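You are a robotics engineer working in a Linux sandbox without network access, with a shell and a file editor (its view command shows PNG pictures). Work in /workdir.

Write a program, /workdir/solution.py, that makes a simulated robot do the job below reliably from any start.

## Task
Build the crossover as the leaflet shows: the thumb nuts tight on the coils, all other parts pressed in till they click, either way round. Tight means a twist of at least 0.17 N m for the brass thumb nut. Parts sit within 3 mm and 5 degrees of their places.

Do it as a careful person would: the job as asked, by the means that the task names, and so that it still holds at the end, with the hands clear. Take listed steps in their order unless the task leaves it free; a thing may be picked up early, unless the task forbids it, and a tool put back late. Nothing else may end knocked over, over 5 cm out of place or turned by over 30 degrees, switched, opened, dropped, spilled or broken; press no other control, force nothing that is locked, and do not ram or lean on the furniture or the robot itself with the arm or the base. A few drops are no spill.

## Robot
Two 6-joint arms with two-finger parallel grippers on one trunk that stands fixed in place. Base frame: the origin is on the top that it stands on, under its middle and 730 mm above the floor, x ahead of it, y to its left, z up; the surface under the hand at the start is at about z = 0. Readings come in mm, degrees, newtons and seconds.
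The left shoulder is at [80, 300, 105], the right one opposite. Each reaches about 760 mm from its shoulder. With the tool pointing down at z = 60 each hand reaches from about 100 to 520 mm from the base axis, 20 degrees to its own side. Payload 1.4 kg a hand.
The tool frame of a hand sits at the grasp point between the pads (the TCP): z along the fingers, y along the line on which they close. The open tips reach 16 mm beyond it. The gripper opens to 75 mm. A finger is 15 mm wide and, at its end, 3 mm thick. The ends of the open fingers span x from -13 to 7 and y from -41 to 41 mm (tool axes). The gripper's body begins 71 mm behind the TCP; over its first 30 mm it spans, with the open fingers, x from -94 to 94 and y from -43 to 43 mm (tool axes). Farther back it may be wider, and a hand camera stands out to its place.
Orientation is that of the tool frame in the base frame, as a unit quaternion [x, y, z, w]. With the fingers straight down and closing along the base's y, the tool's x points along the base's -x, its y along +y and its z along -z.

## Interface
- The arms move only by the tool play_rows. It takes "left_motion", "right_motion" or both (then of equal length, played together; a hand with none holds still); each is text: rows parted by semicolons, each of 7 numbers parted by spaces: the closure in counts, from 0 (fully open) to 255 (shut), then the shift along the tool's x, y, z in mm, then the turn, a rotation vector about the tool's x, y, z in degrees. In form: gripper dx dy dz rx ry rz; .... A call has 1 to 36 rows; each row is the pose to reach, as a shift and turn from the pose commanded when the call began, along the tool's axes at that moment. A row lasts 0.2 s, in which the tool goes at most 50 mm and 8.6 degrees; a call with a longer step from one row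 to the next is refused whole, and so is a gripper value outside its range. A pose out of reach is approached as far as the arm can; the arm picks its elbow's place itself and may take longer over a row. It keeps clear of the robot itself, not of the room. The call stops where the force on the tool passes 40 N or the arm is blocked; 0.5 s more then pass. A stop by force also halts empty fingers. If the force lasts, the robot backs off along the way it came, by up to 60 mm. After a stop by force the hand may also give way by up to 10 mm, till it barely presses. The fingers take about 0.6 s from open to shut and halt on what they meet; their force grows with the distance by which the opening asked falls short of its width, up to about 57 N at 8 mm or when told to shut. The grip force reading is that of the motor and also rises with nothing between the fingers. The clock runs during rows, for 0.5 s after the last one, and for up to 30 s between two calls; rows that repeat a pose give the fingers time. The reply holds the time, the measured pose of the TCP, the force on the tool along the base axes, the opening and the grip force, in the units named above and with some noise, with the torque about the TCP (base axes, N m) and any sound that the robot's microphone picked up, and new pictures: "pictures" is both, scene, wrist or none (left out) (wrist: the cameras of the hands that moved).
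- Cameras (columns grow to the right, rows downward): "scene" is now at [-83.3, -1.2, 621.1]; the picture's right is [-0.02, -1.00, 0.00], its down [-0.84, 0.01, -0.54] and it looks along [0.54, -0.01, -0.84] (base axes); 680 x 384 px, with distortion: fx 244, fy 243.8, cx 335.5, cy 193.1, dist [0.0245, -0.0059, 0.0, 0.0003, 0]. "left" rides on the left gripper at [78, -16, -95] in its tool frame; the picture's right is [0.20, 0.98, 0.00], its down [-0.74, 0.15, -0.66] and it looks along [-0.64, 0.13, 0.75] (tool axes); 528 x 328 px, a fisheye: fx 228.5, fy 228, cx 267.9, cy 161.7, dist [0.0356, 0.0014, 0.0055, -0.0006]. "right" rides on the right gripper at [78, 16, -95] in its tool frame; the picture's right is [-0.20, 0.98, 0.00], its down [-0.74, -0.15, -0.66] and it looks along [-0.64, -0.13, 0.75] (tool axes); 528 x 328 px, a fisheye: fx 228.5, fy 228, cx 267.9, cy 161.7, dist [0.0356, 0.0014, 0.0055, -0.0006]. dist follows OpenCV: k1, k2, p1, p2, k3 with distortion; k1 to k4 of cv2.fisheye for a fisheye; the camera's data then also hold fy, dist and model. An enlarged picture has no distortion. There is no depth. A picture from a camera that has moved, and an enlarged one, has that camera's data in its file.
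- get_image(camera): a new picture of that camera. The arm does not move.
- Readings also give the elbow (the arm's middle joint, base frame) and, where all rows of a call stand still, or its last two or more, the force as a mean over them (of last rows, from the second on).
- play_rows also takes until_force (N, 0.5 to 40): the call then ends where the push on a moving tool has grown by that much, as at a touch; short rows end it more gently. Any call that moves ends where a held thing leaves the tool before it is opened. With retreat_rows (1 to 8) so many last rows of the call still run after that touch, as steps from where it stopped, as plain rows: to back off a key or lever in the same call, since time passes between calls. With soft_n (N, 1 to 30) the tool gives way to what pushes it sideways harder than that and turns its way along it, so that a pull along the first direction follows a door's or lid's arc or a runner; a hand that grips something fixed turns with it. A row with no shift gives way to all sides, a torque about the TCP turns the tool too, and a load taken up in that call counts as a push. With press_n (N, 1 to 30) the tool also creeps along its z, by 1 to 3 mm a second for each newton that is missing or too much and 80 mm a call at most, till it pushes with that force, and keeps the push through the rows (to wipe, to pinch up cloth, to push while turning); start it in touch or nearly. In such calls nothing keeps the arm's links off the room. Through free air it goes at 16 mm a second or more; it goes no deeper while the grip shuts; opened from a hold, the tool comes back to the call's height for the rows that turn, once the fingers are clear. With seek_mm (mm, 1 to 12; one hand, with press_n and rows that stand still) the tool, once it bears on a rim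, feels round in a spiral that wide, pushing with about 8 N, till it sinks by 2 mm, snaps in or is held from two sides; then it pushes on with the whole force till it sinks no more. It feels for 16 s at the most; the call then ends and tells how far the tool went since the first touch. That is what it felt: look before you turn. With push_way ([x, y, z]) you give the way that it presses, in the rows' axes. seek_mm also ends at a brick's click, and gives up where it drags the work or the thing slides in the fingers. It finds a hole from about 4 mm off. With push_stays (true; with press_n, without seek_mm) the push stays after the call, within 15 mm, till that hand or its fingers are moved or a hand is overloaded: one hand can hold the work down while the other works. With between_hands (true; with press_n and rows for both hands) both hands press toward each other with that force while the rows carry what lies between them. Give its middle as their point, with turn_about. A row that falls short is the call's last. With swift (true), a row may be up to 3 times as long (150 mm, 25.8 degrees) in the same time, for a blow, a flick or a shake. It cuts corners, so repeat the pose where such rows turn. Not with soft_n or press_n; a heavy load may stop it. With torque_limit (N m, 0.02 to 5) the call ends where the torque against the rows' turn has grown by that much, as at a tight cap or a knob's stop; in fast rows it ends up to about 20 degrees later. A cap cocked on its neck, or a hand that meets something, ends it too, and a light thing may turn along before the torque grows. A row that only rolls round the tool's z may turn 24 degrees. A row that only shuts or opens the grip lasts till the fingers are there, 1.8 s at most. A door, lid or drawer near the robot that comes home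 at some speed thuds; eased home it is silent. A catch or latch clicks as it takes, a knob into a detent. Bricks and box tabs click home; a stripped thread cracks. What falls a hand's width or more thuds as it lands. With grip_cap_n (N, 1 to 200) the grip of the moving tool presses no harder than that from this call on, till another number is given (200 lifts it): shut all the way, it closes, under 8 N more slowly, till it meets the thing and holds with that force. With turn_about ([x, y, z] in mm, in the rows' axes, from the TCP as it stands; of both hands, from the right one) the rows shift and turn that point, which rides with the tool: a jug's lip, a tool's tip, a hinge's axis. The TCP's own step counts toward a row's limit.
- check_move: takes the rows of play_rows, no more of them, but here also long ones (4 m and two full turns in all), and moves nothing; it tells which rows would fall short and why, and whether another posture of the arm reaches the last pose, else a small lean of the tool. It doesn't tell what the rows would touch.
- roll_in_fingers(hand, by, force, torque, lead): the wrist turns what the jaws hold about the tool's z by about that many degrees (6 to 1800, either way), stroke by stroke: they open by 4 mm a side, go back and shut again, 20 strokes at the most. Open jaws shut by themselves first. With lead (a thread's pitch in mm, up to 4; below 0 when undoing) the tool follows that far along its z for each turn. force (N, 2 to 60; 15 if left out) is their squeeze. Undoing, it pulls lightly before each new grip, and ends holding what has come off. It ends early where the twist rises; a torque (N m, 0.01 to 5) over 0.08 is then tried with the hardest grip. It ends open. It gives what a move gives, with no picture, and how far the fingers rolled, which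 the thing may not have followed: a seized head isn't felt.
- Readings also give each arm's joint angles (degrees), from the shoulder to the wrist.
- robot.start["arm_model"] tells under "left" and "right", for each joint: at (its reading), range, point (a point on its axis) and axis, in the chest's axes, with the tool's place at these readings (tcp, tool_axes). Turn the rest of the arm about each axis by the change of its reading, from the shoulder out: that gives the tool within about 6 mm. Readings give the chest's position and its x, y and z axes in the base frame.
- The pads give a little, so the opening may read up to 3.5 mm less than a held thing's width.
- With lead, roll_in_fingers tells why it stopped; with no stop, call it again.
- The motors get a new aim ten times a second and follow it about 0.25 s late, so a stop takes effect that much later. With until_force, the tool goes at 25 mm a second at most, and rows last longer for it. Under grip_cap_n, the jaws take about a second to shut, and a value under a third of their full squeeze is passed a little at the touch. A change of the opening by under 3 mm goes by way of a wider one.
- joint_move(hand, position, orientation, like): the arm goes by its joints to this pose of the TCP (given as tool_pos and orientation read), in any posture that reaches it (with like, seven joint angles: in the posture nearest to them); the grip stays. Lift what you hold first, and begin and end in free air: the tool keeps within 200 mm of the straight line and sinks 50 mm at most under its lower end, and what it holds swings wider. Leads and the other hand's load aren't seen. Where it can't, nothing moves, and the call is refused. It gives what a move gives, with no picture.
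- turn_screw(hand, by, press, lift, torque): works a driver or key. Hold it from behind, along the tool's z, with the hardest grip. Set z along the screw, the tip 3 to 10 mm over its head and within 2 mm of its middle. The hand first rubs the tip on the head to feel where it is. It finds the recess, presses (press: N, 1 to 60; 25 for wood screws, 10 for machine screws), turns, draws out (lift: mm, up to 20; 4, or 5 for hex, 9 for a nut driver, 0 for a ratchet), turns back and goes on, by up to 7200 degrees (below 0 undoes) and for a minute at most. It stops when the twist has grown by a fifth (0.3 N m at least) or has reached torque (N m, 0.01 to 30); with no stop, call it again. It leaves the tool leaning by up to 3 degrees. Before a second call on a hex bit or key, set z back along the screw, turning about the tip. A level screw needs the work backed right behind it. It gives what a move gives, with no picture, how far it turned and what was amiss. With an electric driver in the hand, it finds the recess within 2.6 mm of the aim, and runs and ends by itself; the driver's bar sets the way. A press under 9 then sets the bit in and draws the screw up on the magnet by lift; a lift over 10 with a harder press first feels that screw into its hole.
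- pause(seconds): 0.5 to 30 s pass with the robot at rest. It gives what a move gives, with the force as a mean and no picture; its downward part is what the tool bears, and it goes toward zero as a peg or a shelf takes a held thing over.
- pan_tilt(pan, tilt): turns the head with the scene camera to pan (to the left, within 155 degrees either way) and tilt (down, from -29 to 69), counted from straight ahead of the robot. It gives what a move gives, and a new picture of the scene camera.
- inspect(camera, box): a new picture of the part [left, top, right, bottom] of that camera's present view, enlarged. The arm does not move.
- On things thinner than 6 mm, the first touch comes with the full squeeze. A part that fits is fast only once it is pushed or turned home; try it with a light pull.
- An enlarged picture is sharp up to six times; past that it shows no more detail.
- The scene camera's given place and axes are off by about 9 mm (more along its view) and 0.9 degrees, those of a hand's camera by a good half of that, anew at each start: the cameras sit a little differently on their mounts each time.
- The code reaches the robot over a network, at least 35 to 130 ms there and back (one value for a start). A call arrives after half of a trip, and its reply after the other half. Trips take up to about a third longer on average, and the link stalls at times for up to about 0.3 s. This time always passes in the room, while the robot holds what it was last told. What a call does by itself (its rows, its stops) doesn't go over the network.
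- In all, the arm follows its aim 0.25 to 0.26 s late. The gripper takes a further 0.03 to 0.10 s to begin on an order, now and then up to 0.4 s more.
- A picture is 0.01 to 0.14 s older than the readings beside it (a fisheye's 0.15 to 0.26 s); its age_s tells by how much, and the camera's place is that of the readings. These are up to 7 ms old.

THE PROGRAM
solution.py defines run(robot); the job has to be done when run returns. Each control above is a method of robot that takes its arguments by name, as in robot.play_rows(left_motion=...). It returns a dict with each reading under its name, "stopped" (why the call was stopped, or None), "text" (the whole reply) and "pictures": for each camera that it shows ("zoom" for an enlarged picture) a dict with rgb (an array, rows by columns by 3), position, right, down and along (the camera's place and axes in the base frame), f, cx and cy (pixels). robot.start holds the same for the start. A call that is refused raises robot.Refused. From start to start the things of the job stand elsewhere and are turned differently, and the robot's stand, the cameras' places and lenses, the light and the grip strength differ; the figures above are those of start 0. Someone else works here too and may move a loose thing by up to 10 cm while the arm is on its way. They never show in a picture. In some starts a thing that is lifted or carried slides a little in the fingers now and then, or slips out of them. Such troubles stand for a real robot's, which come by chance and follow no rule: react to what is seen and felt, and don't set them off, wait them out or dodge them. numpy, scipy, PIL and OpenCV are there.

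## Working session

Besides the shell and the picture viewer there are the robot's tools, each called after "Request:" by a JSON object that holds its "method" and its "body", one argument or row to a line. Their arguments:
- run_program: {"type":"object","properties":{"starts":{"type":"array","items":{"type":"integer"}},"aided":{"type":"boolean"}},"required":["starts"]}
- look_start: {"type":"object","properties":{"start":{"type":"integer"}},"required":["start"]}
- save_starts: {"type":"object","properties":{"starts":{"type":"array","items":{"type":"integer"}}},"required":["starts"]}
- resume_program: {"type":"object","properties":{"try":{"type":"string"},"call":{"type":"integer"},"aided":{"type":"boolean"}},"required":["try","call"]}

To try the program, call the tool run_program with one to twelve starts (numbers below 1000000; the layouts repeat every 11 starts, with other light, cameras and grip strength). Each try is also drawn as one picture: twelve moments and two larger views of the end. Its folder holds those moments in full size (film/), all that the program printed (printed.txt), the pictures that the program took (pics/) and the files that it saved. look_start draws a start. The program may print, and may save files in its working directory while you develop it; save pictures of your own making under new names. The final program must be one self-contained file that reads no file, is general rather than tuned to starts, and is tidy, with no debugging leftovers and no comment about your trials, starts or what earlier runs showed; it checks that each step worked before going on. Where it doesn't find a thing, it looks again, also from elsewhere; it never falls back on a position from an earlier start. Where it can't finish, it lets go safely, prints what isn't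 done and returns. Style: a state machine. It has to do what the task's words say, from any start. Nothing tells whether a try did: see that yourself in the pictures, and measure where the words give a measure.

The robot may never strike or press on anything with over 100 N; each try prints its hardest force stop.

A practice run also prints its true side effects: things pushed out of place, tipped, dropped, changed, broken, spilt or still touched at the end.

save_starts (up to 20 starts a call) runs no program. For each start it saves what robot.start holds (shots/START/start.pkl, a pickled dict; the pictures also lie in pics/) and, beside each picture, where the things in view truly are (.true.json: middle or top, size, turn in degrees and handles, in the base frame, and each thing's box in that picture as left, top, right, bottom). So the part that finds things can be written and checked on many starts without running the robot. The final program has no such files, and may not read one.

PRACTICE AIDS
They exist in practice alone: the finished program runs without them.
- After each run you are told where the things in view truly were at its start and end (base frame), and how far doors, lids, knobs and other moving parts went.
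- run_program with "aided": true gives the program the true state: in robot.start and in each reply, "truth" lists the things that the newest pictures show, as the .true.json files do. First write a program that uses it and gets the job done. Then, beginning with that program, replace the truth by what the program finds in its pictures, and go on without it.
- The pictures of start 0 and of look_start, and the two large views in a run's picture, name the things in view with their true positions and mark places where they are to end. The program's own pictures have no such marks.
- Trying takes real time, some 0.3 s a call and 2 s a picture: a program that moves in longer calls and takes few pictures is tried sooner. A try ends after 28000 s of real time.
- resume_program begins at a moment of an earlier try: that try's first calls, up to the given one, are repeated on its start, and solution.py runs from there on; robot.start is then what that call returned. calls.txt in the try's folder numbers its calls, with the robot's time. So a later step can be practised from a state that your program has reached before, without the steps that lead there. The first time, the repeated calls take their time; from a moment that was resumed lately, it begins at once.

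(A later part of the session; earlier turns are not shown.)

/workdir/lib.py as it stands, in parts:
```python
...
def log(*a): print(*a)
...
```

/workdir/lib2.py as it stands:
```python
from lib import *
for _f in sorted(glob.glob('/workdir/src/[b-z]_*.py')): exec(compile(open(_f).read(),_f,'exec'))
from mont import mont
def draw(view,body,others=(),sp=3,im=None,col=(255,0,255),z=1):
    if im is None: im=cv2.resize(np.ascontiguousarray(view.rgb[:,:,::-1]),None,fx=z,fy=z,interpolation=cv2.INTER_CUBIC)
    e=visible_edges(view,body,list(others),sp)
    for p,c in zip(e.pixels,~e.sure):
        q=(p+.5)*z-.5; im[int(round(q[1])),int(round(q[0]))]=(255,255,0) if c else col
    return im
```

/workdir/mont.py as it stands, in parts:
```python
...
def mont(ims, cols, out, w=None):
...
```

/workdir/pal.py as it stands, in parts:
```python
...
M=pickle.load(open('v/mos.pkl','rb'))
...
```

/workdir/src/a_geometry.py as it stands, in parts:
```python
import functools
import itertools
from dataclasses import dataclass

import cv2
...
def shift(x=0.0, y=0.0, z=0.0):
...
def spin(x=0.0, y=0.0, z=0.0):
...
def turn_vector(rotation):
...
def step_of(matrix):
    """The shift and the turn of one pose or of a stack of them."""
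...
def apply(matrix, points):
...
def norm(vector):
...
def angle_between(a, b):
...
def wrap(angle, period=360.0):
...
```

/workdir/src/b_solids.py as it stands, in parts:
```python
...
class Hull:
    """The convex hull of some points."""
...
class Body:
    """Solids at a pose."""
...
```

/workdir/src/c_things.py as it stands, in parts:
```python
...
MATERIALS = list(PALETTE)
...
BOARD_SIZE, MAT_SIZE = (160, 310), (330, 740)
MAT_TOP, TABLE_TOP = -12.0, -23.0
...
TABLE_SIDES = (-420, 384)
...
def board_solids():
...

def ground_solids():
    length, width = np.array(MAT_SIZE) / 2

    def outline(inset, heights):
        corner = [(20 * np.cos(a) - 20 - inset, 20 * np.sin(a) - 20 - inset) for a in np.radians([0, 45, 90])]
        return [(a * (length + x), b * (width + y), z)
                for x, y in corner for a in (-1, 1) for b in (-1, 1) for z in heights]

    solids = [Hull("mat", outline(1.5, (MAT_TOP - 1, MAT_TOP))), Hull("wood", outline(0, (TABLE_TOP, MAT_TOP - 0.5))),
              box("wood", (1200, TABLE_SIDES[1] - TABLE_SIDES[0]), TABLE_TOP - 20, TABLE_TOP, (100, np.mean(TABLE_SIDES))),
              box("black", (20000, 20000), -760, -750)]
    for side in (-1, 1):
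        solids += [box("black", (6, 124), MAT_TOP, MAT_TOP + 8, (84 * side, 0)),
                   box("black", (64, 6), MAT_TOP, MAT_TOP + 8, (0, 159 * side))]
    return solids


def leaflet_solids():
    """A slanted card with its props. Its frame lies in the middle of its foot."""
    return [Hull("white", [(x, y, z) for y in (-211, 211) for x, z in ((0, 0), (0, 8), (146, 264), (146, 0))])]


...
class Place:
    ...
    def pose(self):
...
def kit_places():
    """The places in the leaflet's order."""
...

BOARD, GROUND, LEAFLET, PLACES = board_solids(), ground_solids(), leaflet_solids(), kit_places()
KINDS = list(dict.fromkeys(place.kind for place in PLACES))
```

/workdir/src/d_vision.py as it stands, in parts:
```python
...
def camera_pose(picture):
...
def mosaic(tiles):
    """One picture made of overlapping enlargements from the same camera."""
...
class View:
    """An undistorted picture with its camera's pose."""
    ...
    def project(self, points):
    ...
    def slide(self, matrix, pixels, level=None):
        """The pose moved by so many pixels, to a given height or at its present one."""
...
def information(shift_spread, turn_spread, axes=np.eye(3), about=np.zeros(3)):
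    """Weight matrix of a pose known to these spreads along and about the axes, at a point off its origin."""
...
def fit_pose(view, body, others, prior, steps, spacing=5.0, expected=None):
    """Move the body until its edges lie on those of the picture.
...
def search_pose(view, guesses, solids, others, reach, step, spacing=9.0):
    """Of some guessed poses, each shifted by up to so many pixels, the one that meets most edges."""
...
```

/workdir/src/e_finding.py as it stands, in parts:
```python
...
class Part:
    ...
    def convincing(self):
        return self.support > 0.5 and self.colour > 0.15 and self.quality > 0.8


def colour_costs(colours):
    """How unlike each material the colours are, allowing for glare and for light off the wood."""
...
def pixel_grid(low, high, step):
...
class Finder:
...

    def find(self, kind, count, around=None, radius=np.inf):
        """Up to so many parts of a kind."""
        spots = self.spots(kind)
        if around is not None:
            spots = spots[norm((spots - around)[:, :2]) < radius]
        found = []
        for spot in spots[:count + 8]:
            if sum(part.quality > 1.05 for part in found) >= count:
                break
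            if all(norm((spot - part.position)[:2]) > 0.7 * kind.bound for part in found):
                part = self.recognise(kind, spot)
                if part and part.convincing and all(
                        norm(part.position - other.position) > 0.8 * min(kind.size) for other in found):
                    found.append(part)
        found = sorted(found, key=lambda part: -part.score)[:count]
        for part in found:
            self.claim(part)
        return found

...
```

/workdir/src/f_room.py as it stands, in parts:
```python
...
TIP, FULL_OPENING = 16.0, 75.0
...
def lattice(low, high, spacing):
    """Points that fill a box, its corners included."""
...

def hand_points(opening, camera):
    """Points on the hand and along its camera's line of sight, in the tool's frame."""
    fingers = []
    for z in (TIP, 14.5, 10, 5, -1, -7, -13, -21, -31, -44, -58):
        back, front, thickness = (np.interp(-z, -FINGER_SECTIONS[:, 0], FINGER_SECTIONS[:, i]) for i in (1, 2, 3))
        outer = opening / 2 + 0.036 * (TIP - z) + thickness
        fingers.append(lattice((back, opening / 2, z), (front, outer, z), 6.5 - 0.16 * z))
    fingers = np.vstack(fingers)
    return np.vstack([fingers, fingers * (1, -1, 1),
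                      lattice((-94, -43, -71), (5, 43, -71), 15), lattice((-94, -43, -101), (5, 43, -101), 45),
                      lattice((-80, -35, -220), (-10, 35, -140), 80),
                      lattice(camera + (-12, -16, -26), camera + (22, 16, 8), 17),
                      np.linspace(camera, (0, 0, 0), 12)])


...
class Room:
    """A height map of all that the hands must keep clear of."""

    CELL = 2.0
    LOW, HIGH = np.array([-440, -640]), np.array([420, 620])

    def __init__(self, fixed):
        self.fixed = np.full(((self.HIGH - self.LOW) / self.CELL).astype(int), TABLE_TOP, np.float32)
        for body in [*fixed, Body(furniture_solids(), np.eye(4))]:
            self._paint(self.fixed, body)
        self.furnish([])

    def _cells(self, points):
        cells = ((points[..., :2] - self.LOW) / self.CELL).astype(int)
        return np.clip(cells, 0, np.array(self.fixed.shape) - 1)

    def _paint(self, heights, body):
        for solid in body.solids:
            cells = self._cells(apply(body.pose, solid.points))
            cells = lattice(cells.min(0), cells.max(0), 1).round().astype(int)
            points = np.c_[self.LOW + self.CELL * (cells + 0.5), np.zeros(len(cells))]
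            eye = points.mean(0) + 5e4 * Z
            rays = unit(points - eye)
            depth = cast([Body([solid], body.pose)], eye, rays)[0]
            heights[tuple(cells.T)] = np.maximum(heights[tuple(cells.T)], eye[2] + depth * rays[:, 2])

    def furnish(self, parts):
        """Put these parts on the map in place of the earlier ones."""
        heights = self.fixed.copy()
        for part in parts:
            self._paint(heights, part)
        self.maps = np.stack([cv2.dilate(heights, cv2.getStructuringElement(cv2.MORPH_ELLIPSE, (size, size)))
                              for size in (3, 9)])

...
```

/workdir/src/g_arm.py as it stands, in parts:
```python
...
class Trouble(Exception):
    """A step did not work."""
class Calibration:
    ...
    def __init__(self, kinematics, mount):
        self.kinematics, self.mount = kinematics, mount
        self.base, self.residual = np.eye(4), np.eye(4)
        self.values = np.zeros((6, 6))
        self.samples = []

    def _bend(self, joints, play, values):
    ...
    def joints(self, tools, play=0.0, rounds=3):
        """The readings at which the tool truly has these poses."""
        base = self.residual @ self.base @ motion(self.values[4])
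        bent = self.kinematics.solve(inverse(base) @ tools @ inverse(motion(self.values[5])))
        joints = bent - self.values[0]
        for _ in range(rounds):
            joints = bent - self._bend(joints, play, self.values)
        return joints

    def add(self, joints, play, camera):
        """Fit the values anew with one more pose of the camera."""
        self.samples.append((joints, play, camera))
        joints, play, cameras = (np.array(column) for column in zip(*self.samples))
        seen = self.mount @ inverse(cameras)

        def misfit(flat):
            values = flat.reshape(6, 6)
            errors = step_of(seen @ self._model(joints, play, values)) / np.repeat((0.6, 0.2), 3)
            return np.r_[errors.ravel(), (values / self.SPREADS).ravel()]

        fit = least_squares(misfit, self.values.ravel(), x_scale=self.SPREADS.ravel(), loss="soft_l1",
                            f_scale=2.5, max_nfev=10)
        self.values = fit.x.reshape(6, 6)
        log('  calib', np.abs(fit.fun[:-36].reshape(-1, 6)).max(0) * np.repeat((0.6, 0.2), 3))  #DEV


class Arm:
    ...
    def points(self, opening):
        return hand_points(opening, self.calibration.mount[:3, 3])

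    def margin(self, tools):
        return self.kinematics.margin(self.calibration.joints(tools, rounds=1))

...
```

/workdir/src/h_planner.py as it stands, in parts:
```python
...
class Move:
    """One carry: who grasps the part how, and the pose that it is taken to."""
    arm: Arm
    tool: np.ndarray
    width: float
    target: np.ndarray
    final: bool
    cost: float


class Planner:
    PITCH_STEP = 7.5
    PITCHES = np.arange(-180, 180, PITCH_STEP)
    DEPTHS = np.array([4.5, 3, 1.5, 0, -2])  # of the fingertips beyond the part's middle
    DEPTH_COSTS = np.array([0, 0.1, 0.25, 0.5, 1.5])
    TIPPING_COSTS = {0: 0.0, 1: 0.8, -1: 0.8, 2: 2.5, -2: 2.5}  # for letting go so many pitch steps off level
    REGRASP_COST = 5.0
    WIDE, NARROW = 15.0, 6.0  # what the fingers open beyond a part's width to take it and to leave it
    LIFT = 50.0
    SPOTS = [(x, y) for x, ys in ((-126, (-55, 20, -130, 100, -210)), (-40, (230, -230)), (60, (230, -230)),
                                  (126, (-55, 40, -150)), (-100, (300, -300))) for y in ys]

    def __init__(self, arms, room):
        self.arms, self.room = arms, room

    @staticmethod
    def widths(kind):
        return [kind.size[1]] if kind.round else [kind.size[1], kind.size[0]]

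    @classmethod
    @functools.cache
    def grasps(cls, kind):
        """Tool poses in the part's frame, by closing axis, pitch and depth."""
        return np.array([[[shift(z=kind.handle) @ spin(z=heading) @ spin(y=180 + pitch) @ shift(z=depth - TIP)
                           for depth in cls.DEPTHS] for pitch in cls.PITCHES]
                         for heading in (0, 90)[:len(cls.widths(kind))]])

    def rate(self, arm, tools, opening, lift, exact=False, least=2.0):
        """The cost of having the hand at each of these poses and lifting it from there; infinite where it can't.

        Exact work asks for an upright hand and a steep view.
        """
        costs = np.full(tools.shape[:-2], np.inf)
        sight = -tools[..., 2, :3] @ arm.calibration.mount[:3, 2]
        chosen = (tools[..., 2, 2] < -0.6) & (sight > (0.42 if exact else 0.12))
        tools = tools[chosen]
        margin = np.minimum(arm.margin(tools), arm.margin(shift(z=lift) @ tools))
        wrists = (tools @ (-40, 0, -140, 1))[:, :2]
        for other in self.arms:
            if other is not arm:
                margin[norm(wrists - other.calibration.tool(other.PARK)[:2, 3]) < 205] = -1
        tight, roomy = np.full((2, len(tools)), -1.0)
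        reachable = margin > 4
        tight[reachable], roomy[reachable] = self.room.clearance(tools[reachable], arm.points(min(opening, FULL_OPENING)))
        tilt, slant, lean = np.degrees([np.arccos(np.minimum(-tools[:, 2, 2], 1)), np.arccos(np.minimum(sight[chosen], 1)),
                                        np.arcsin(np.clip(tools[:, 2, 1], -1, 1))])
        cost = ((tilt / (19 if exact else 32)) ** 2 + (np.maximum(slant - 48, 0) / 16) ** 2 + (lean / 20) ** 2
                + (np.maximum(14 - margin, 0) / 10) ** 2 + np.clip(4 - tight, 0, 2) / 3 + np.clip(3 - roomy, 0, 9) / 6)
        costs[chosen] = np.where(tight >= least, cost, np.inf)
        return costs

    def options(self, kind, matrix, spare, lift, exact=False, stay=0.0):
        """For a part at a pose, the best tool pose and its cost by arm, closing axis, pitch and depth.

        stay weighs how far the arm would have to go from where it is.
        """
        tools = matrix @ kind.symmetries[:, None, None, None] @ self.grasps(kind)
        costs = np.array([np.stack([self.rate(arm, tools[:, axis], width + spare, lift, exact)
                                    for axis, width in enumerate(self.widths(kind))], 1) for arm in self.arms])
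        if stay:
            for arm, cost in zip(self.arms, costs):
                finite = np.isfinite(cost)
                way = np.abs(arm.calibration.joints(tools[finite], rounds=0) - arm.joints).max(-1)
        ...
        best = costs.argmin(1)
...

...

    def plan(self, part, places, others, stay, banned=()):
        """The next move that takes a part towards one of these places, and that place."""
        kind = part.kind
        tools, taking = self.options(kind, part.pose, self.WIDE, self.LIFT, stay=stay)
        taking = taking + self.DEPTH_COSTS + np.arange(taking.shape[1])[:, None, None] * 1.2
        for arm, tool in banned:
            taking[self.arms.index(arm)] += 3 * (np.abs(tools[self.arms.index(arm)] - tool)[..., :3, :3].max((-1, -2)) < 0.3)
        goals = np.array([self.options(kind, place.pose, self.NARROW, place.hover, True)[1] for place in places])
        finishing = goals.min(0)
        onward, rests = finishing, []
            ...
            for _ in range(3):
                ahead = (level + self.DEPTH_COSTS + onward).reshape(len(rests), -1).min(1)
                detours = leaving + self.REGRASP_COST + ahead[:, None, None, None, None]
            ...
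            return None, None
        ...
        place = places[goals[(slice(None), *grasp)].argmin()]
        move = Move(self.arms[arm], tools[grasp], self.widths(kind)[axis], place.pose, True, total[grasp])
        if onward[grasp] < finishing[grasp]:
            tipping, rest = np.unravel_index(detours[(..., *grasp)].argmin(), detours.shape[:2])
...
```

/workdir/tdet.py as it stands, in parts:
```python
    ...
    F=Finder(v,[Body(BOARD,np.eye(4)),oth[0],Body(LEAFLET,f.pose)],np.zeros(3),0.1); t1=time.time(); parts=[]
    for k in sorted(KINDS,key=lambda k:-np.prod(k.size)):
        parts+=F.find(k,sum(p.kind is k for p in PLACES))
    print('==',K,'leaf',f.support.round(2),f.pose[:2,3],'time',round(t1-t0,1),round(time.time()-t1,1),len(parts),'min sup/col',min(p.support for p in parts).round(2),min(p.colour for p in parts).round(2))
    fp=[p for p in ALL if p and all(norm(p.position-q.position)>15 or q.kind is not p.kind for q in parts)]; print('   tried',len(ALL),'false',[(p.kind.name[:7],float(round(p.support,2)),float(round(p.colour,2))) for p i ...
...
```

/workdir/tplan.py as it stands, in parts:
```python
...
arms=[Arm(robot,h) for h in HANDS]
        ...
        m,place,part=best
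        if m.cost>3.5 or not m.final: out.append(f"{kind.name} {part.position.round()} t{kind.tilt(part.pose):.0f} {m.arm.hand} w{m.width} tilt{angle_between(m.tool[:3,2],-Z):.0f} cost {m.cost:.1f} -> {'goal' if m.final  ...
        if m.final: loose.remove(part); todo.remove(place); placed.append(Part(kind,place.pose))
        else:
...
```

```bash
cd /workdir; python - <<'E'
s=open('/workdir/src/f_room.py').read()
s=s.replace('''def hand_points(opening, camera):
    """Points on the hand and along its camera's line of sight, in the tool's frame."""
    fingers = []''','''@functools.cache
def hand_points(opening, camera):
    """Points on the hand and along its camera's line of sight, in the tool's frame."""
    camera, fingers = np.array(camera), []''')
old=s[s.index("    def _cells("):s.index("    def _paint(")]
s=s.replace(old,'')
s=s.replace('''            cells = self._cells(apply(body.pose, solid.points))
            cells = lattice(cells.min(0), cells.max(0), 1).round().astype(int)
''','''            cells = np.clip((apply(body.pose, solid.points)[:, :2] - self.LOW) // self.CELL, 0, np.array(heights.shape) - 1)
            cells = lattice(cells.min(0), cells.max(0), 1).round().astype(int)
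''')
old=s[s.index("        self.maps = np.stack"):]
s=s.replace(old,'''        self.maps = [cv2.dilate(heights, cv2.getStructuringElement(cv2.MORPH_ELLIPSE, (size, size))) for size in (3, 9)]

    def clearance(self, poses, points):
        """Least height of a body's points over the map at each pose, with a narrow and a wide berth sideways."""
        to_cells = np.diag([1 / self.CELL, 1 / self.CELL, 1, 1]) @ shift(*-self.LOW)
        points = np.c_[points, np.ones(len(points))].T.astype(np.float32)
        x, y, z = (to_cells @ poses)[:, :3].swapaxes(0, 1).astype(np.float32) @ points
        cells = x.astype(np.int32) * self.fixed.shape[1] + y.astype(np.int32)
        return np.array([(z - heights.take(cells, mode="clip")).min(-1) for heights in self.maps])
''')
s=s.replace("np.array([-440, -640]), np.array([420, 620])","np.array([-480, -660]), np.array([420, 620])")
open('/workdir/src/f_room.py','w').write(s)
s=open('/workdir/src/g_arm.py').read()
s=s.replace("hand_points(opening, self.calibration.mount[:3, 3])","hand_points(round(min(opening, FULL_OPENING)), tuple(self.calibration.mount[:3, 3].round()))")
s=s.replace("self.calibration.joints(tools, rounds=1)","self.calibration.joints(tools, rounds=0)")
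s=s.replace("        joints = bent - self.values[0]\n","        joints = bent - self.usual_bend\n")
s=s.replace("        self.values = np.zeros((6, 6))\n","        self.values, self.usual_bend = np.zeros((6, 6)), np.zeros(6)\n")
s=s.replace("        self.values = fit.x.reshape(6, 6)\n","        self.values = fit.x.reshape(6, 6)\n        self.usual_bend = self._bend(joints, play, self.values).mean(0)\n")
open('/workdir/src/g_arm.py','w').write(s)
s=open('/workdir/src/h_planner.py').read()
s=s.replace("arm.points(min(opening, FULL_OPENING))","arm.points(opening)")
open('/workdir/src/h_planner.py','w').write(s)
E
export OMP_NUM_THREADS=1; python tplan.py 11 12 13 14 15 16 > v/o1.txt 2>&1 & python tplan.py 17 18 19 20 21 > v/o2.txt 2>&1; wait; cat v/o1.txt v/o2.txt
```

```text
== layout 0 room 0.7
   large coil [ 84. 275.   3.] t1 left w58 tilt15 cost 3.8 -> goal [40. 85.] t0
   blue capacitor [ 202. -327.   -3.] t0 right w29.0 tilt22 cost 4.1 -> goal [-37.  47.] t0
   yellow capacitor [ 123. -163.   10.] t1 right w34 tilt7 cost 5.6 ->  [-126.  -55.] t0
   time 4.1
== layout 1 room 0.7
   large coil [126. 150.   4.] t2 left w58 tilt14 cost 3.7 -> goal [40. 85.] t0
   medium coil [186. 255.  -4.] t15 left w48 tilt30 cost 7.0 -> goal [40.  8.] t0
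   blue capacitor [ 153. -392.   -2.] t2 right w29.0 tilt39 cost 10.3 ->  [-126.  100.] t0
   yellow capacitor [ -17. -341.   11.] t2 right w34 tilt2 cost 5.5 ->  [-126.  -55.] t0
   time 6.7
== layout 2 room 0.6
   large coil [194. 277.  -2.] t11 left w58 tilt25 cost 5.9 -> goal [40. 85.] t0
   medium coil [-180.  242.   -3.] t18 left w48 tilt18 cost 6.6 -> goal [40.  8.] t0
   thumb nut [-117.  361.   -1.] t3 left w25 tilt32 cost 5.5 -> goal [ 40. -60.] t0
   fuse [117. -54.  -1.] t2 left w10 tilt23 cost 5.2 -> goal [  48. -112.] t0
   yellow capacitor [ 131. -181.   10.] t1 right w34 tilt15 cost 6.0 ->  [-126.  -55.] t0
   time 15.3
== layout 3 room 0.5
   large coil [147. 336.   4.] t2 left w58 tilt17 cost 3.9 -> goal [40. 85.] t0
   time 1.9
== layout 4 room 0.6
   large coil [-47. 262.   3.] t1 left w58 tilt15 cost 3.8 -> goal [40. 85.] t0
   medium coil [177. 328.  -2.] t21 left w48 tilt42 cost 10.3 -> goal [40.  8.] t0
   thumb nut [-32. 366.  -1.] t4 left w25 tilt40 cost 8.9 -> goal [ 40. -60.] t0
   resistor [ 140. -336.   -3.] t1 right w48 tilt7 cost 4.4 -> goal [ -40. -105.] t0
   yellow capacitor [ 197. -343.   -0.] t0 right w34 tilt15 cost 6.5 ->  [-126.  -55.] t0
   time 10.4
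== layout 5 room 0.6
   large coil [-26. 223.   3.] t1 left w58 tilt14 cost 3.7 -> goal [40. 85.] t0
   fuse [  93. -300.   -1.] t1 right w10 tilt15 cost 3.7 -> goal [  48. -112.] t0
   yellow capacitor [ -29. -259.   10.] t1 right w34 tilt1 cost 5.5 ->  [-126.  -55.] t0
   time 3.5
== layout 6 room 0.8
   large coil [-163.  177.    4.] t1 left w58 tilt15 cost 3.7 -> goal [40. 85.] t0
   resistor [ 191. -237.  -13.] t2 right w48 tilt17 cost 5.2 -> goal [ -40. -105.] t0
   terminal block [-217. -285.  -13.] t0 right w36 tilt0 cost 3.7 -> goal [   0. -139.] t0
   terminal block [ -61. -400.  -15.] t88 right w36 tilt6 cost 21.1 ->  [-126.  -55.] t90
   terminal block [-126.  -55.   -4.] t90 left w36 tilt30 cost 14.8 ->  [-126.  100.] t15
   blue capacitor [ 214. -329.   -3.] t0 right w29.0 tilt23 cost 4.2 -> goal [-37.  47.] t0
   yellow capacitor [  88. -320.   10.] t1 right w34 tilt1 cost 5.5 ->  [-126.  -55.] t0
   time 19.1
== layout 7 room 0.5
   large coil [ 23. 348.   4.] t1 left w58 tilt30 cost 5.3 -> goal [40. 85.] t0
   thumb nut [210. 258. -14.] t179 left w25 tilt30 cost 26.7 ->  [-126.  100.] t105
   thumb nut [-126.  100.    0.] t90 right w25 tilt38 cost 13.1 -> goal [ 40. -60.] t0
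   FAIL fuse [array([-183.48, -259.72,  -16.43])]
   yellow capacitor [ 121. -131.   11.] t2 right w34 tilt9 cost 5.9 ->  [-126.  -55.] t0
   time 16.9
== layout 8 room 0.7
   large coil [180. 291.  -0.] t16 left w58 tilt15 cost 11.4 ->  [-126.   20.] t7
   large coil [-126.   20.    3.] t0 left w58 tilt15 cost 3.8 -> goal [40. 85.] t0
   small coil [-77. 358.   1.] t2 left w38 tilt32 cost 5.8 -> goal [ 40. -60.] t0
   thumb nut [ 81. 359.  -2.] t4 left w25 tilt32 cost 3.9 -> goal [ 40. -60.] t0
   resistor [ 212. -258.  -15.] t1 right w48 tilt23 cost 7.1 -> goal [ -40. -105.] t0
   fuse [ 194. -331.  -18.] t90 right w28 tilt15 cost 23.7 ->  [-126.  -55.] t90
   fuse [-126.  -55.   -7.] t90 left w28 tilt30 cost 15.8 ->  [-126. -210.] t15
   yellow capacitor [  71. -394.    0.] t2 right w34 tilt2 cost 5.5 ->  [-126.  -55.] t0
   time 16.6
== layout 9 room 0.7
   large coil [-122.  260.    3.] t1 left w58 tilt16 cost 3.7 -> goal [40. 85.] t0
   terminal block [ 162. -323.   -1.] t1 right w16 tilt8 cost 6.5 ->  [-126.  -55.] t0
   red capacitor [-193.  -39.  -11.] t89 left w24 tilt1 cost 16.9 ->  [-126.  -55.] t90
   red capacitor [-126.  -55.    0.] t90 left w24 tilt30 cost 11.9 ->  [-126.  100.] t7
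   yellow capacitor [ 124. -391.    0.] t2 right w34 tilt9 cost 5.6 ->  [-126.  -55.] t0
   time 11.7
== layout 10 room 0.5
   large coil [-143.  301.    4.] t1 left w58 tilt16 cost 3.8 -> goal [40. 85.] t0
   resistor [-213. -303.  -15.] t1 right w48 tilt30 cost 9.8 ->  [-126.  -55.] t0
   FAIL terminal block [array([-138.85, -400.47,  -15.18])]
   blue capacitor [ 186. -281.   -8.] t89 right w29.0 tilt16 cost 17.8 ->  [-126.  -55.] t90
   blue capacitor [-126.  -55.    3.] t90 left w29.0 tilt30 cost 11.8 ->  [-126.  100.] t7
   time 15.7
```

```bash
cd /workdir; cat > t.py <<'E'
from pal import *
ims=[]
for K,name,at in ((18,'fuse',(-183,-260)),(21,'terminal block',(-139,-400)),(17,'terminal block',(-61,-400)),(15,'thumb nut',(-32,366))):
    d=M[K]; v=View(d['pic'],d['pose']); P=min([P for n,P in d['parts'] if n==name],key=lambda P:norm(P[:2,3]-at)); print(P)
    print([t for t in d['truth'] if norm(np.array(t['centre'])[:2]-[357,65]-at)<15])
    k=next(k for k in KINDS if k.name==name); im=draw(v,Body(k.solids,P),[Body(GROUND,np.eye(4))],1.5,z=2); c=(2*v.project(P[:3,3])).astype(int)
    ims.append(np.pad(im,((250,250),(250,250),(0,0)))[c[1]:c[1]+500,c[0]:c[0]+500])
mont(ims,4,'v/m.png')
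E
python t.py
```

```text
[[   0.8    -0.03   -0.6  -183.48]
 [  -0.6     0.07   -0.8  -259.72]
 [   0.07    1.      0.03  -16.43]
 [   0.      0.      0.      1.  ]]
[{'name': 'orange blade fuse', 'centre': [174.0, -194.0, 5.0], 'size': [28.0, 10.0, 22.0], 'yaw': 143.0, 'tilt': 90, 'foot_top_z': [0.0, 10.0]}]
[[   0.24   -0.01   -0.97 -138.85]
 [  -0.97    0.04   -0.24 -400.47]
 [   0.04    1.     -0.    -15.18]
 [   0.      0.      0.      1.  ]]
[{'name': 'green terminal block', 'centre': [218.0, -334.0, 8.0], 'size': [16.0, 36.0, 20.0], 'yaw': -162.0, 'tilt': 90, 'foot_top_z': [0.0, 16.0]}]
[[   0.7    -0.02    0.72  -60.56]
 [   0.72    0.03   -0.69 -399.73]
 [  -0.01    1.      0.03  -15.16]
 [   0.      0.      0.      1.  ]]
[{'name': 'green terminal block', 'centre': [296.0, -333.0, 8.0], 'size': [16.0, 36.0, 20.0], 'yaw': 45.0, 'tilt': 90, 'foot_top_z': [0.0, 16.0]}]
[[  0.96  -0.29  -0.04 -31.55]
 [  0.29   0.96  -0.04 365.9 ]
 [  0.05   0.03   1.    -1.42]
 [  0.     0.     0.     1.  ]]
[{'name': 'brass thumb nut', 'centre': [325.0, 430.0, 21.0], 'size': [25.0, 25.0, 19.0], 'yaw': 63.0, 'tilt': 0, 'foot_top_z': [11.0, 30.0]}]
```

View /workdir/v/m.png

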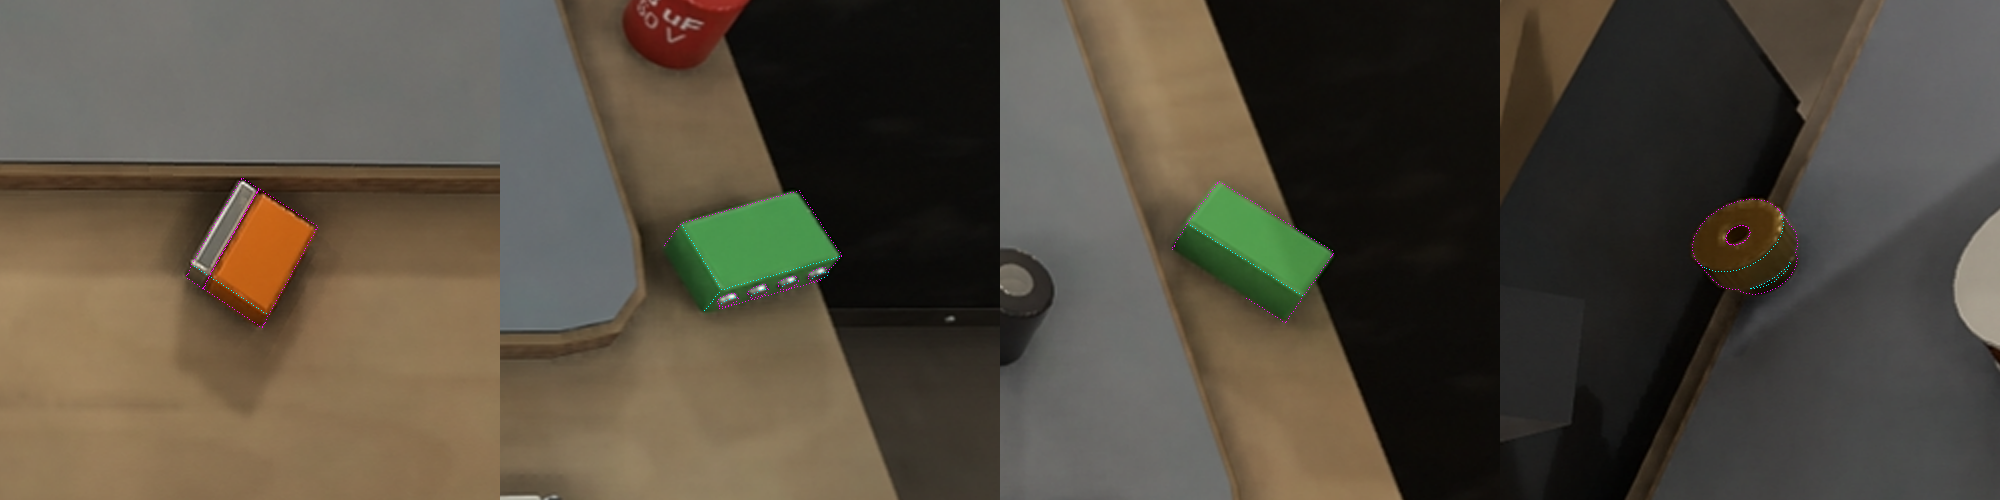

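```bash
cd /workdir; python - <<'E'
s=open('/workdir/src/h_planner.py').read()
old=s[s.index("    @staticmethod\n    def widths"):s.index("    def rate(")]
s=s.replace(old,'''    @classmethod
    @functools.cache
    def grasps(cls, kind):
        """The widths across which a part can be held, and tool poses in its frame by width, pitch and depth."""
        middle = shift(z=kind.handle)
        frames = [(kind.size[1], middle), (kind.size[0], middle @ spin(z=90)), (kind.size[2], spin(x=90))]
        widths, frames = zip(*frames[::1 + kind.round])
        return widths, np.array([[[frame @ spin(y=180 + pitch) @ shift(z=depth - TIP) for depth in cls.DEPTHS]
                                  for pitch in cls.PITCHES] for frame in frames])

''')
s=s.replace("def options(self, kind, matrix, spare, lift, exact=False, stay=0.0):","def options(self, kind, matrix, spare, lift, exact=False, least=2.0, stay=0.0):")
s=s.replace('''        tools = matrix @ kind.symmetries[:, None, None, None] @ self.grasps(kind)
''','''        widths, grasps = self.grasps(kind)
        tools = matrix @ kind.symmetries[:, None, None, None] @ grasps
''')
s=s.replace("width + spare, lift, exact)","width + spare, lift, exact, least)").replace("enumerate(self.widths(kind))","enumerate(widths)")
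s=s.replace('''        tools = tools[chosen]
''','''        if not chosen.any():
            return costs
        tools = tools[chosen]
''')
s=s.replace('''        tools, taking = self.options(kind, part.pose, self.WIDE, self.LIFT, stay=stay)
        taking = taking + self.DEPTH_COSTS + np.arange(taking.shape[1])[:, None, None] * 1.2
        for arm, tool in banned:
            taking[self.arms.index(arm)] += 3 * (np.abs(tools[self.arms.index(arm)] - tool)[..., :3, :3].max((-1, -2)) < 0.3)
''','''        tools, takings = map(np.array, zip(*(self.options(kind, part.pose, spare, self.LIFT, least=least, stay=stay)
                                             for spare, least, _ in self.SQUEEZES)))
        takings += np.reshape(self.SQUEEZES, (-1, 1, 1, 1, 1, 3))[..., 2]
        for failed in failures:
            takings += 3 * (np.abs(tools - failed)[..., :3, :3].max((-1, -2)) < 0.3)
        holding = self.DEPTH_COSTS + 1.2 * np.arange(takings.shape[2])[:, None, None]
        taking = takings.min(0) + holding
''')
s=s.replace("banned=()","failures=()").replace("(level + self.DEPTH_COSTS + onward)","(level + holding + onward)")
s=s.replace('''        move = Move(self.arms[arm], tools[grasp], self.widths(kind)[axis], place.pose, True, total[grasp])
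''','''        squeeze, width = takings[(slice(None), *grasp)].argmin(), self.grasps(kind)[0][axis]
        move = Move(self.arms[arm], tools[(squeeze, *grasp)], width, width + self.SQUEEZES[squeeze][0],
                    place.pose, True, total[grasp])
''')
s=s.replace("    width: float\n","    width: float\n    opening: float\n")
s=s.replace("    LIFT = 50.0\n","    SQUEEZES = [(WIDE, 2.0, 0.0), (9.0, 1.0, 3.0), (6.0, -1.5, 12.0)]  # spare opening, least clearance, cost\n    LIFT = 50.0\n")
s=s.replace("np.full((2, len(tools)), -1.0)","np.full((2, len(tools)), -np.inf)")
s+='''
    def stroke(self, place, opening):
        """The arm and the tool poses for the longest clockwise stroke round a nut's axis."""
        turns = np.array([spin(z=-angle) for angle in np.arange(0, 720, self.PITCH_STEP)])
        best, found = -np.inf, (None, None)
        for arm, pitch in itertools.product(self.arms, np.flatnonzero(np.abs(self.PITCHES) < 25)):
            tools = place.pose @ turns @ self.grasps(place.kind)[1][0, pitch, 0]
            costs = self.rate(arm, tools, opening, place.hover, True)
            runs, count = ndimage.label(np.isfinite(costs))
            for run in (np.flatnonzero(runs == number + 1) for number in range(count)):
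                merit = len(run) - 3 * costs[run].mean() - 2 * arm.parked
                if 8 < len(run) <= len(turns) / 2 and merit > best:
                    best, found = merit, (arm, tools[run])
        return found
'''
open('/workdir/src/h_planner.py','w').write(s)

s=open('/workdir/src/e_finding.py').read()
s=s.replace('''    def find(self, kind, count, around=None, radius=np.inf):
        """Up to so many parts of a kind."""
        spots = self.spots(kind)
        if around is not None:
            spots = spots[norm((spots - around)[:, :2]) < radius]
        found = []
        for spot in spots[:count + 8]:''','''    def find_all(self, kinds):
        """A part for each entry of a list of kinds, as far as they show; the clear cases are settled first."""
        found = []
        for least, tries in ((1.0, 1), (0.8, 8)):
            missing = Counter(kinds) - Counter(part.kind for part in found)
            for kind in sorted(missing, key=lambda kind: -np.prod(kind.size)):
                found += self.find(kind, missing[kind], self.spots(kind)[:missing[kind] + tries], least)
        return found

    def find(self, kind, count, spots, least=0.8):
        """Up to so many parts of a kind."""
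        found = []
        for spot in spots:''')
s=s.replace("if part and part.convincing and all(","if part and part.convincing and part.quality > least and all(")
s=s.replace("self.colour > 0.15 and self.quality > 0.8","self.colour > 0.15")
open('/workdir/src/e_finding.py','w').write(s)
s=open('/workdir/src/a_geometry.py').read()
s=s.replace("import itertools\n","import itertools\nfrom collections import Counter\n")
open('/workdir/src/a_geometry.py','w').write(s)
s=open('/workdir/tdet.py').read()
s=s.replace('''    for k in sorted(KINDS,key=lambda k:-np.prod(k.size)):
        parts+=F.find(k,sum(p.kind is k for p in PLACES))
''','''    parts=F.find_all([p.kind for p in PLACES])
''')
open('/workdir/tdet.py','w').write(s)
s=open('/workdir/tplan.py').read()
s=s.replace("w{m.width}","w{m.width}+{m.opening-m.width}").replace("m.cost>3.5","m.cost>4.5")
s=s.replace("        if m.final: loose","        if m.final and place.fixing=='thread' and K==11: room.furnish([p for p in loose+placed if p is not part]); a,T=pl.stroke(place,42); print(place.at,a.hand,len(T),angle_between(T[0][:3,2],-Z),a.calibration.joints(T[[0,len(T)//2,-1]]).round())\n        if m.final: loose")
open('/workdir/tplan.py','w').write(s)
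E
export OMP_NUM_THREADS=1; python tplan.py 11 18 > v/o1.txt 2>&1 & python tplan.py 21 19 > v/o2.txt 2>&1; wait; cat v/o1.txt v/o2.txt
```

```text
== layout 0 room 0.7
(40, 85) left 32 0.0 [[  17.   19.   94.   68.   90.  107.]
 [  25.   32.   74.   74.   90.   -5.]
 [  30.   18.   95.   68.   90. -112.]]
(40, 8) left 31 7.500000000000012 [[  31.   30.   77.   75.   97.  106.]
 [  34.   33.   72.   67.   90.   -3.]
 [  37.   30.   78.   76.   83. -114.]]
(40, -60) left 22 15.000000000000018 [[ 42.  41.  61.  76. 105.  79.]
 [ 41.  35.  70.  60.  89.  -4.]
 [ 41.  41.  61.  76.  75. -79.]]
   yellow capacitor [ 123. -163.   10.] t1 right w34+15.0 tilt7 cost 5.6 ->  [-126.  -55.] t0
   time 9.0
== layout 7 room 0.8
   large coil [ 23. 348.   4.] t1 left w58+15.0 tilt30 cost 5.3 -> goal [40. 85.] t0
   thumb nut [210. 258. -14.] t179 left w25+15.0 tilt30 cost 26.7 ->  [-126.  100.] t105
   thumb nut [-126.  100.    0.] t90 right w25+15.0 tilt38 cost 13.1 -> goal [ 40. -60.] t0
   fuse [-183. -260.  -16.] t88 right w22+15.0 tilt26 cost 26.1 ->  [-126. -130.] t90
   fuse [-126. -130.   -7.] t90 left w28+15.0 tilt30 cost 15.8 ->  [-126. -210.] t15
   yellow capacitor [ 121. -131.   11.] t2 right w34+15.0 tilt9 cost 5.9 ->  [-126.  -55.] t0
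   time 43.2
== layout 10 room 0.8
   resistor [-213. -303.  -15.] t1 right w48+15.0 tilt30 cost 9.8 ->  [-126.  -55.] t0
   terminal block [-139. -400.  -15.] t90 right w20+15.0 tilt2 cost 22.3 ->  [-126.  -55.] t90
   terminal block [-126.  -55.   -4.] t90 right w36+15.0 tilt30 cost 14.8 ->  [-126. -210.] t15
   blue capacitor [ 186. -281.   -8.] t89 right w29.0+15.0 tilt16 cost 17.8 ->  [-126.  -55.] t90
   blue capacitor [-126.  -55.    3.] t90 left w29.0+15.0 tilt30 cost 11.8 ->  [-126.  100.] t7
   time 31.5
== layout 8 room 0.7
   large coil [180. 291.  -0.] t16 left w58+15.0 tilt15 cost 11.4 ->  [-126.   20.] t7
   small coil [-77. 358.   1.] t2 left w38+15.0 tilt32 cost 5.8 -> goal [ 40. -60.] t0
   resistor [ 212. -258.  -15.] t1 right w48+15.0 tilt23 cost 7.1 -> goal [ -40. -105.] t0
   fuse [ 194. -331.  -18.] t90 right w28+15.0 tilt15 cost 24.9 ->  [-126.  -55.] t90
   fuse [-126.  -55.   -7.] t90 left w28+15.0 tilt30 cost 15.8 ->  [-126. -210.] t15
   yellow capacitor [  71. -394.    0.] t2 right w34+15.0 tilt2 cost 5.5 ->  [-126.  -55.] t0
   time 34.6
```

```bash
cd /workdir; cat > src/i_head.py <<'E'


# ----------------------------------------------------------------------------
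# The scene camera, which finds the board and gives the overview of the table.
# ----------------------------------------------------------------------------

class Head:
    GAZES = [(0, 48), (14, 52), (-14, 52)]

    def __init__(self, robot):
        self.robot = robot
        self.base = None  # the robot's base in the board's frame

    def overview(self, gaze):
        """A sharp picture of the whole table, with the camera placed by the board and the mat."""
        pan, tilt = self.GAZES[gaze % len(self.GAZES)]
        picture = self.robot.pan_tilt(pan=pan, tilt=tilt)["pictures"]["scene"]
        base = self._green_patch(View(picture, camera_pose(picture))) if self.base is None else self.base
        self.wide = View(picture, base @ camera_pose(picture))
        corners = self.wide.project(lattice((-245, -435, TABLE_TOP), (255, 395, 22), 1000))
        low, high = corners.min(0), corners.max(0)
        size = ((high - low)[1] / 2 + 4) * self.wide.size / self.wide.size[1]
        tiles = [self._enlarged((low + high) / 2 + (size - 4) * (column, row), size)
                 for row in (-0.5, 0.5) for column in (-1, 0, 1)]
        view = View(mosaic(tiles), self.wide.pose)
        table = [Body(TABLE, np.eye(4))]
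        guess = search_pose(view, [spin(z=angle) for angle in (-3, 0, 3)], BOARD, [Body(MAT, np.eye(4))], 66, 3, 14)
        fit = fit_pose(view, Body(BOARD + MAT, guess), table, information(20, 1.5), (3, 3, 2, 1), 9)
        log('  overview', round(fit.support, 2), step_of(fit.pose))  #DEV
        if fit.support < 0.55:
            raise Trouble("the board does not show in the scene picture")
        view.pose = inverse(fit.pose) @ view.pose
        if self.base is None:
            ray = View(picture, camera_pose(picture)).rays(self.wide.project(fit.pose[:3, 3]))
            middle = picture["position"] + ray * (-TABLE_TOP - picture["position"][2]) / ray[2]
            self.base = inverse(shift(*middle) @ spin(z=turn_vector(inverse(base) @ fit.pose)[2]))
        self.wide.pose = view.pose
        return view

    def _enlarged(self, middle, size):
        middle = np.clip(middle, size / 2, self.wide.size - size / 2)
        box = [int(edge) for edge in (*(middle - size / 2), *(middle + size / 2))]
        return self.robot.inspect(camera="scene", box=box)["pictures"]["zoom"]

    @staticmethod
    def _green_patch(view):
        """The base's pose as judged from the largest patch of the board's green."""
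        colours = view.colours.reshape(-1, 3)
        green = colour_costs(colours).argmin(1)
        green = np.isin(green, [MATERIALS.index(name) for name in ("board", "trace", "green")]).reshape(view.size[::-1])
        rays = view.rays(pixel_grid((0, 0), view.size, 1))
        patches, count = ndimage.label(ndimage.binary_closing(green & (rays[..., 2] < -0.4)))
        if not count:
            raise Trouble("the board does not show in the scene picture")
        rays = rays[patches == np.bincount(patches[patches > 0]).argmax()]
        points = view.eye + rays * (-TABLE_TOP - view.eye[2]) / rays[:, 2:]
        middle, sides, angle = cv2.minAreaRect(points[:, :2].astype(np.float32))
        return inverse(shift(*middle, -TABLE_TOP) @ spin(z=wrap(angle + 90 * (sides[0] > sides[1]), 180)))

    def leaflet(self):
        """The leaflet, which stands behind the mat."""
        picture = self._enlarged(self.wide.project((283, -25, 107)), self.wide.f * self.wide.size / self.wide.size[0])
        view, ground = View(picture, self.wide.pose), [Body(GROUND, np.eye(4))]
        guesses = [shift(205, y, TABLE_TOP) @ spin(z=angle) for y in (-45, 45) for angle in (-4, 0, 4)]
        guess = search_pose(view, guesses, LEAFLET, ground, 50, 2)
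        guess = view.slide(guess, 0, TABLE_TOP)
        fit = fit_pose(view, Body(LEAFLET, guess), ground, information((30, 30, 0.1), (0.05, 0.05, 5)), (3, 3, 2, 1))
        log('  leaflet', round(fit.support, 2), step_of(fit.pose))  #DEV
        return Body(LEAFLET, fit.pose)
E
python - <<'E'
s=open('/workdir/src/c_things.py').read()
old=s[s.index("def ground_solids"):s.index("def leaflet_solids")]
s=s.replace(old,'''def mat_solids():
    """The mat on its panel, with the cradle that holds the board."""
    length, width = np.array(MAT_SIZE) / 2

    def outline(inset, heights):
        corner = [(20 * np.cos(a) - 20 - inset, 20 * np.sin(a) - 20 - inset) for a in np.radians([0, 45, 90])]
        return [(a * (length + x), b * (width + y), z)
                for x, y in corner for a in (-1, 1) for b in (-1, 1) for z in heights]

    solids = [Hull("mat", outline(1.5, (MAT_TOP - 1, MAT_TOP))), Hull("wood", outline(0, (TABLE_TOP, MAT_TOP - 0.5)))]
    for side in (-1, 1):
        solids += [box("black", (6, 124), MAT_TOP, MAT_TOP + 8, (84 * side, 0)),
                   box("black", (64, 6), MAT_TOP, MAT_TOP + 8, (0, 159 * side))]
    return solids


def table_solids():
    """The table over a dark floor."""
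    right, left = TABLE_SIDES
    return [box("wood", (1200, left - right), TABLE_TOP - 20, TABLE_TOP, (100, (left + right) / 2)),
            box("black", (20000, 20000), -760, -750)]


''')
s=s.replace("BOARD, GROUND, LEAFLET, PLACES = board_solids(), ground_solids(), leaflet_solids(), kit_places()","BOARD, MAT, TABLE, LEAFLET = board_solids(), mat_solids(), table_solids(), leaflet_solids()\nGROUND, PLACES = MAT + TABLE, kit_places()")
open('/workdir/src/c_things.py','w').write(s)
E
cat > thead.py <<'E'
from lib2 import *
class Replay:
    def __init__(s,K): s.L=pickle.load(open(f'runs/020_start{K}/log.pkl','rb')); s.i=0
    def pan_tilt(s,**k): return s.L[3][2]
    def inspect(s,camera,box):
        e=s.L[[5,6,7,8,9,10,4][s.i]]; s.i+=1
        if s.i in(1,7): print('   box',box,e[1]['box'])
        return e[2]
for K in map(int,sys.argv[1:]):
    h=Head(Replay(K)); t=time.time(); v=h.overview(0); print(K,step_of(inverse(h.base)),round(time.time()-t,1)); t=time.time(); h.leaflet(); print('   ',round(time.time()-t,1))
E
export OMP_NUM_THREADS=1; python thead.py 11 12 13 14 15 16 > v/o1.txt 2>&1 & python thead.py 17 18 19 20 21 > v/o2.txt 2>&1; wait; cat v/o1.txt v/o2.txt
```

```text
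   box [64, 154, 231, 248] [79, 157, 238, 247]
  overview 0.91 [ 3.82  0.21 -8.67  0.06  0.27 -0.  ]
11 [348.95  66.67  23.     0.     0.     0.87] 4.0
   box [177, 51, 461, 212] [179, 48, 464, 209]
  leaflet 0.88 [204.64 -58.58 -22.74  -0.    -0.04  -2.12]
    0.5
   box [102, 157, 245, 238] [114, 161, 252, 239]
  overview 0.9 [-0.15  0.13 -4.42  0.21 -0.62  0.35]
12 [356.35  69.63  23.     0.     0.     1.17] 3.8
   box [196, 66, 444, 206] [199, 66, 447, 206]
  leaflet 0.88 [208.04 -13.81 -22.82  -0.    -0.02  -4.41]
    0.8
   box [119, 159, 253, 235] [126, 163, 257, 237]
  overview 0.88 [-0.06 -0.54 -4.31 -1.02 -0.32 -0.47]
13 [356.56  65.37  23.     0.     0.     0.46] 3.8
   box [207, 75, 439, 206] [209, 74, 441, 205]
  leaflet 0.8 [199.94 -13.15 -22.77  -0.    -0.04   2.44]
    0.5
   box [88, 157, 242, 244] [95, 158, 245, 243]
  overview 0.89 [-2.31 -1.25  0.74  0.46  0.18 -0.17]
14 [349.94  60.51  23.     0.     0.    -0.14] 3.3
   box [189, 57, 459, 209] [188, 55, 457, 208]
  leaflet 0.95 [202.5   46.79 -22.77  -0.    -0.03  -3.27]
    0.7
   box [50, 151, 226, 250] [57, 153, 230, 251]
  overview 0.86 [ 0.21 -0.   -2.19 -0.27 -0.06  0.03]
15 [357.07  66.02  23.     0.     0.     0.14] 4.0
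   box [163, 34, 477, 211] [164, 34, 477, 211]
  leaflet 0.77 [198.2  -49.48 -22.71   0.01  -0.06   1.87]
    0.7
   box [108, 159, 249, 238] [112, 161, 251, 240]
  overview 0.89 [ 2.12 -0.06 -5.55 -0.16  0.06  0.01]
16 [355.26  62.14  23.     0.     0.    -0.03] 3.3
   box [200, 67, 448, 207] [199, 66, 447, 206]
  leaflet 0.9 [203.35 -43.91 -22.72   0.    -0.05  -4.31]
    0.6
   box [90, 154, 246, 242] [95, 159, 245, 244]
  overview 0.91 [ 1.72 -0.18 -4.56 -0.59 -0.19 -0.55]
17 [360.15  52.33  23.     0.     0.     0.6 ] 4.1
   box [191, 56, 460, 208] [188, 56, 457, 208]
  leaflet 0.94 [194.38  36.57 -22.73   0.01  -0.04  -0.61]
    0.5
   box [75, 155, 229, 242] [98, 159, 246, 243]
  overview 0.85 [-7.51 -2.59  7.51  1.3   0.16  1.13]
18 [355.82  87.76  23.     0.     0.     0.3 ] 3.8
   box [184, 57, 449, 207] [190, 58, 456, 207]
  leaflet 0.78 [203.29 -16.4  -22.76   0.    -0.04  -3.45]
    0.6
   box [50, 154, 226, 253] [62, 154, 232, 250]
  overview 0.88 [ 0.38 -0.57 -3.53  0.13  0.74 -0.1 ]
19 [343.06  65.66  23.     0.     0.    -0.09] 3.9
   box [168, 42, 473, 214] [168, 38, 473, 210]
  leaflet 0.86 [203.61   8.03 -22.78   0.01  -0.04   4.29]
    0.6
   box [123, 158, 254, 232] [129, 164, 258, 237]
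  overview 0.91 [-7.2  -1.03  4.92 -0.1  -0.64 -0.47]
20 [369.44  66.91  23.     0.     0.     0.34] 3.5
   box [208, 73, 438, 203] [209, 76, 439, 206]
  leaflet 0.95 [192.69  68.97 -22.77  -0.    -0.03  -0.48]
    0.6
   box [128, 159, 257, 232] [129, 163, 258, 236]
  overview 0.89 [-7.18 -1.27  5.24 -0.59 -0.7   0.11]
21 [364.49  61.87  23.     0.     0.     0.07] 3.5
   box [210, 73, 439, 203] [209, 76, 439, 205]
  leaflet 0.91 [192.43 -25.33 -22.74   0.    -0.04  -0.01]
    0.9
```

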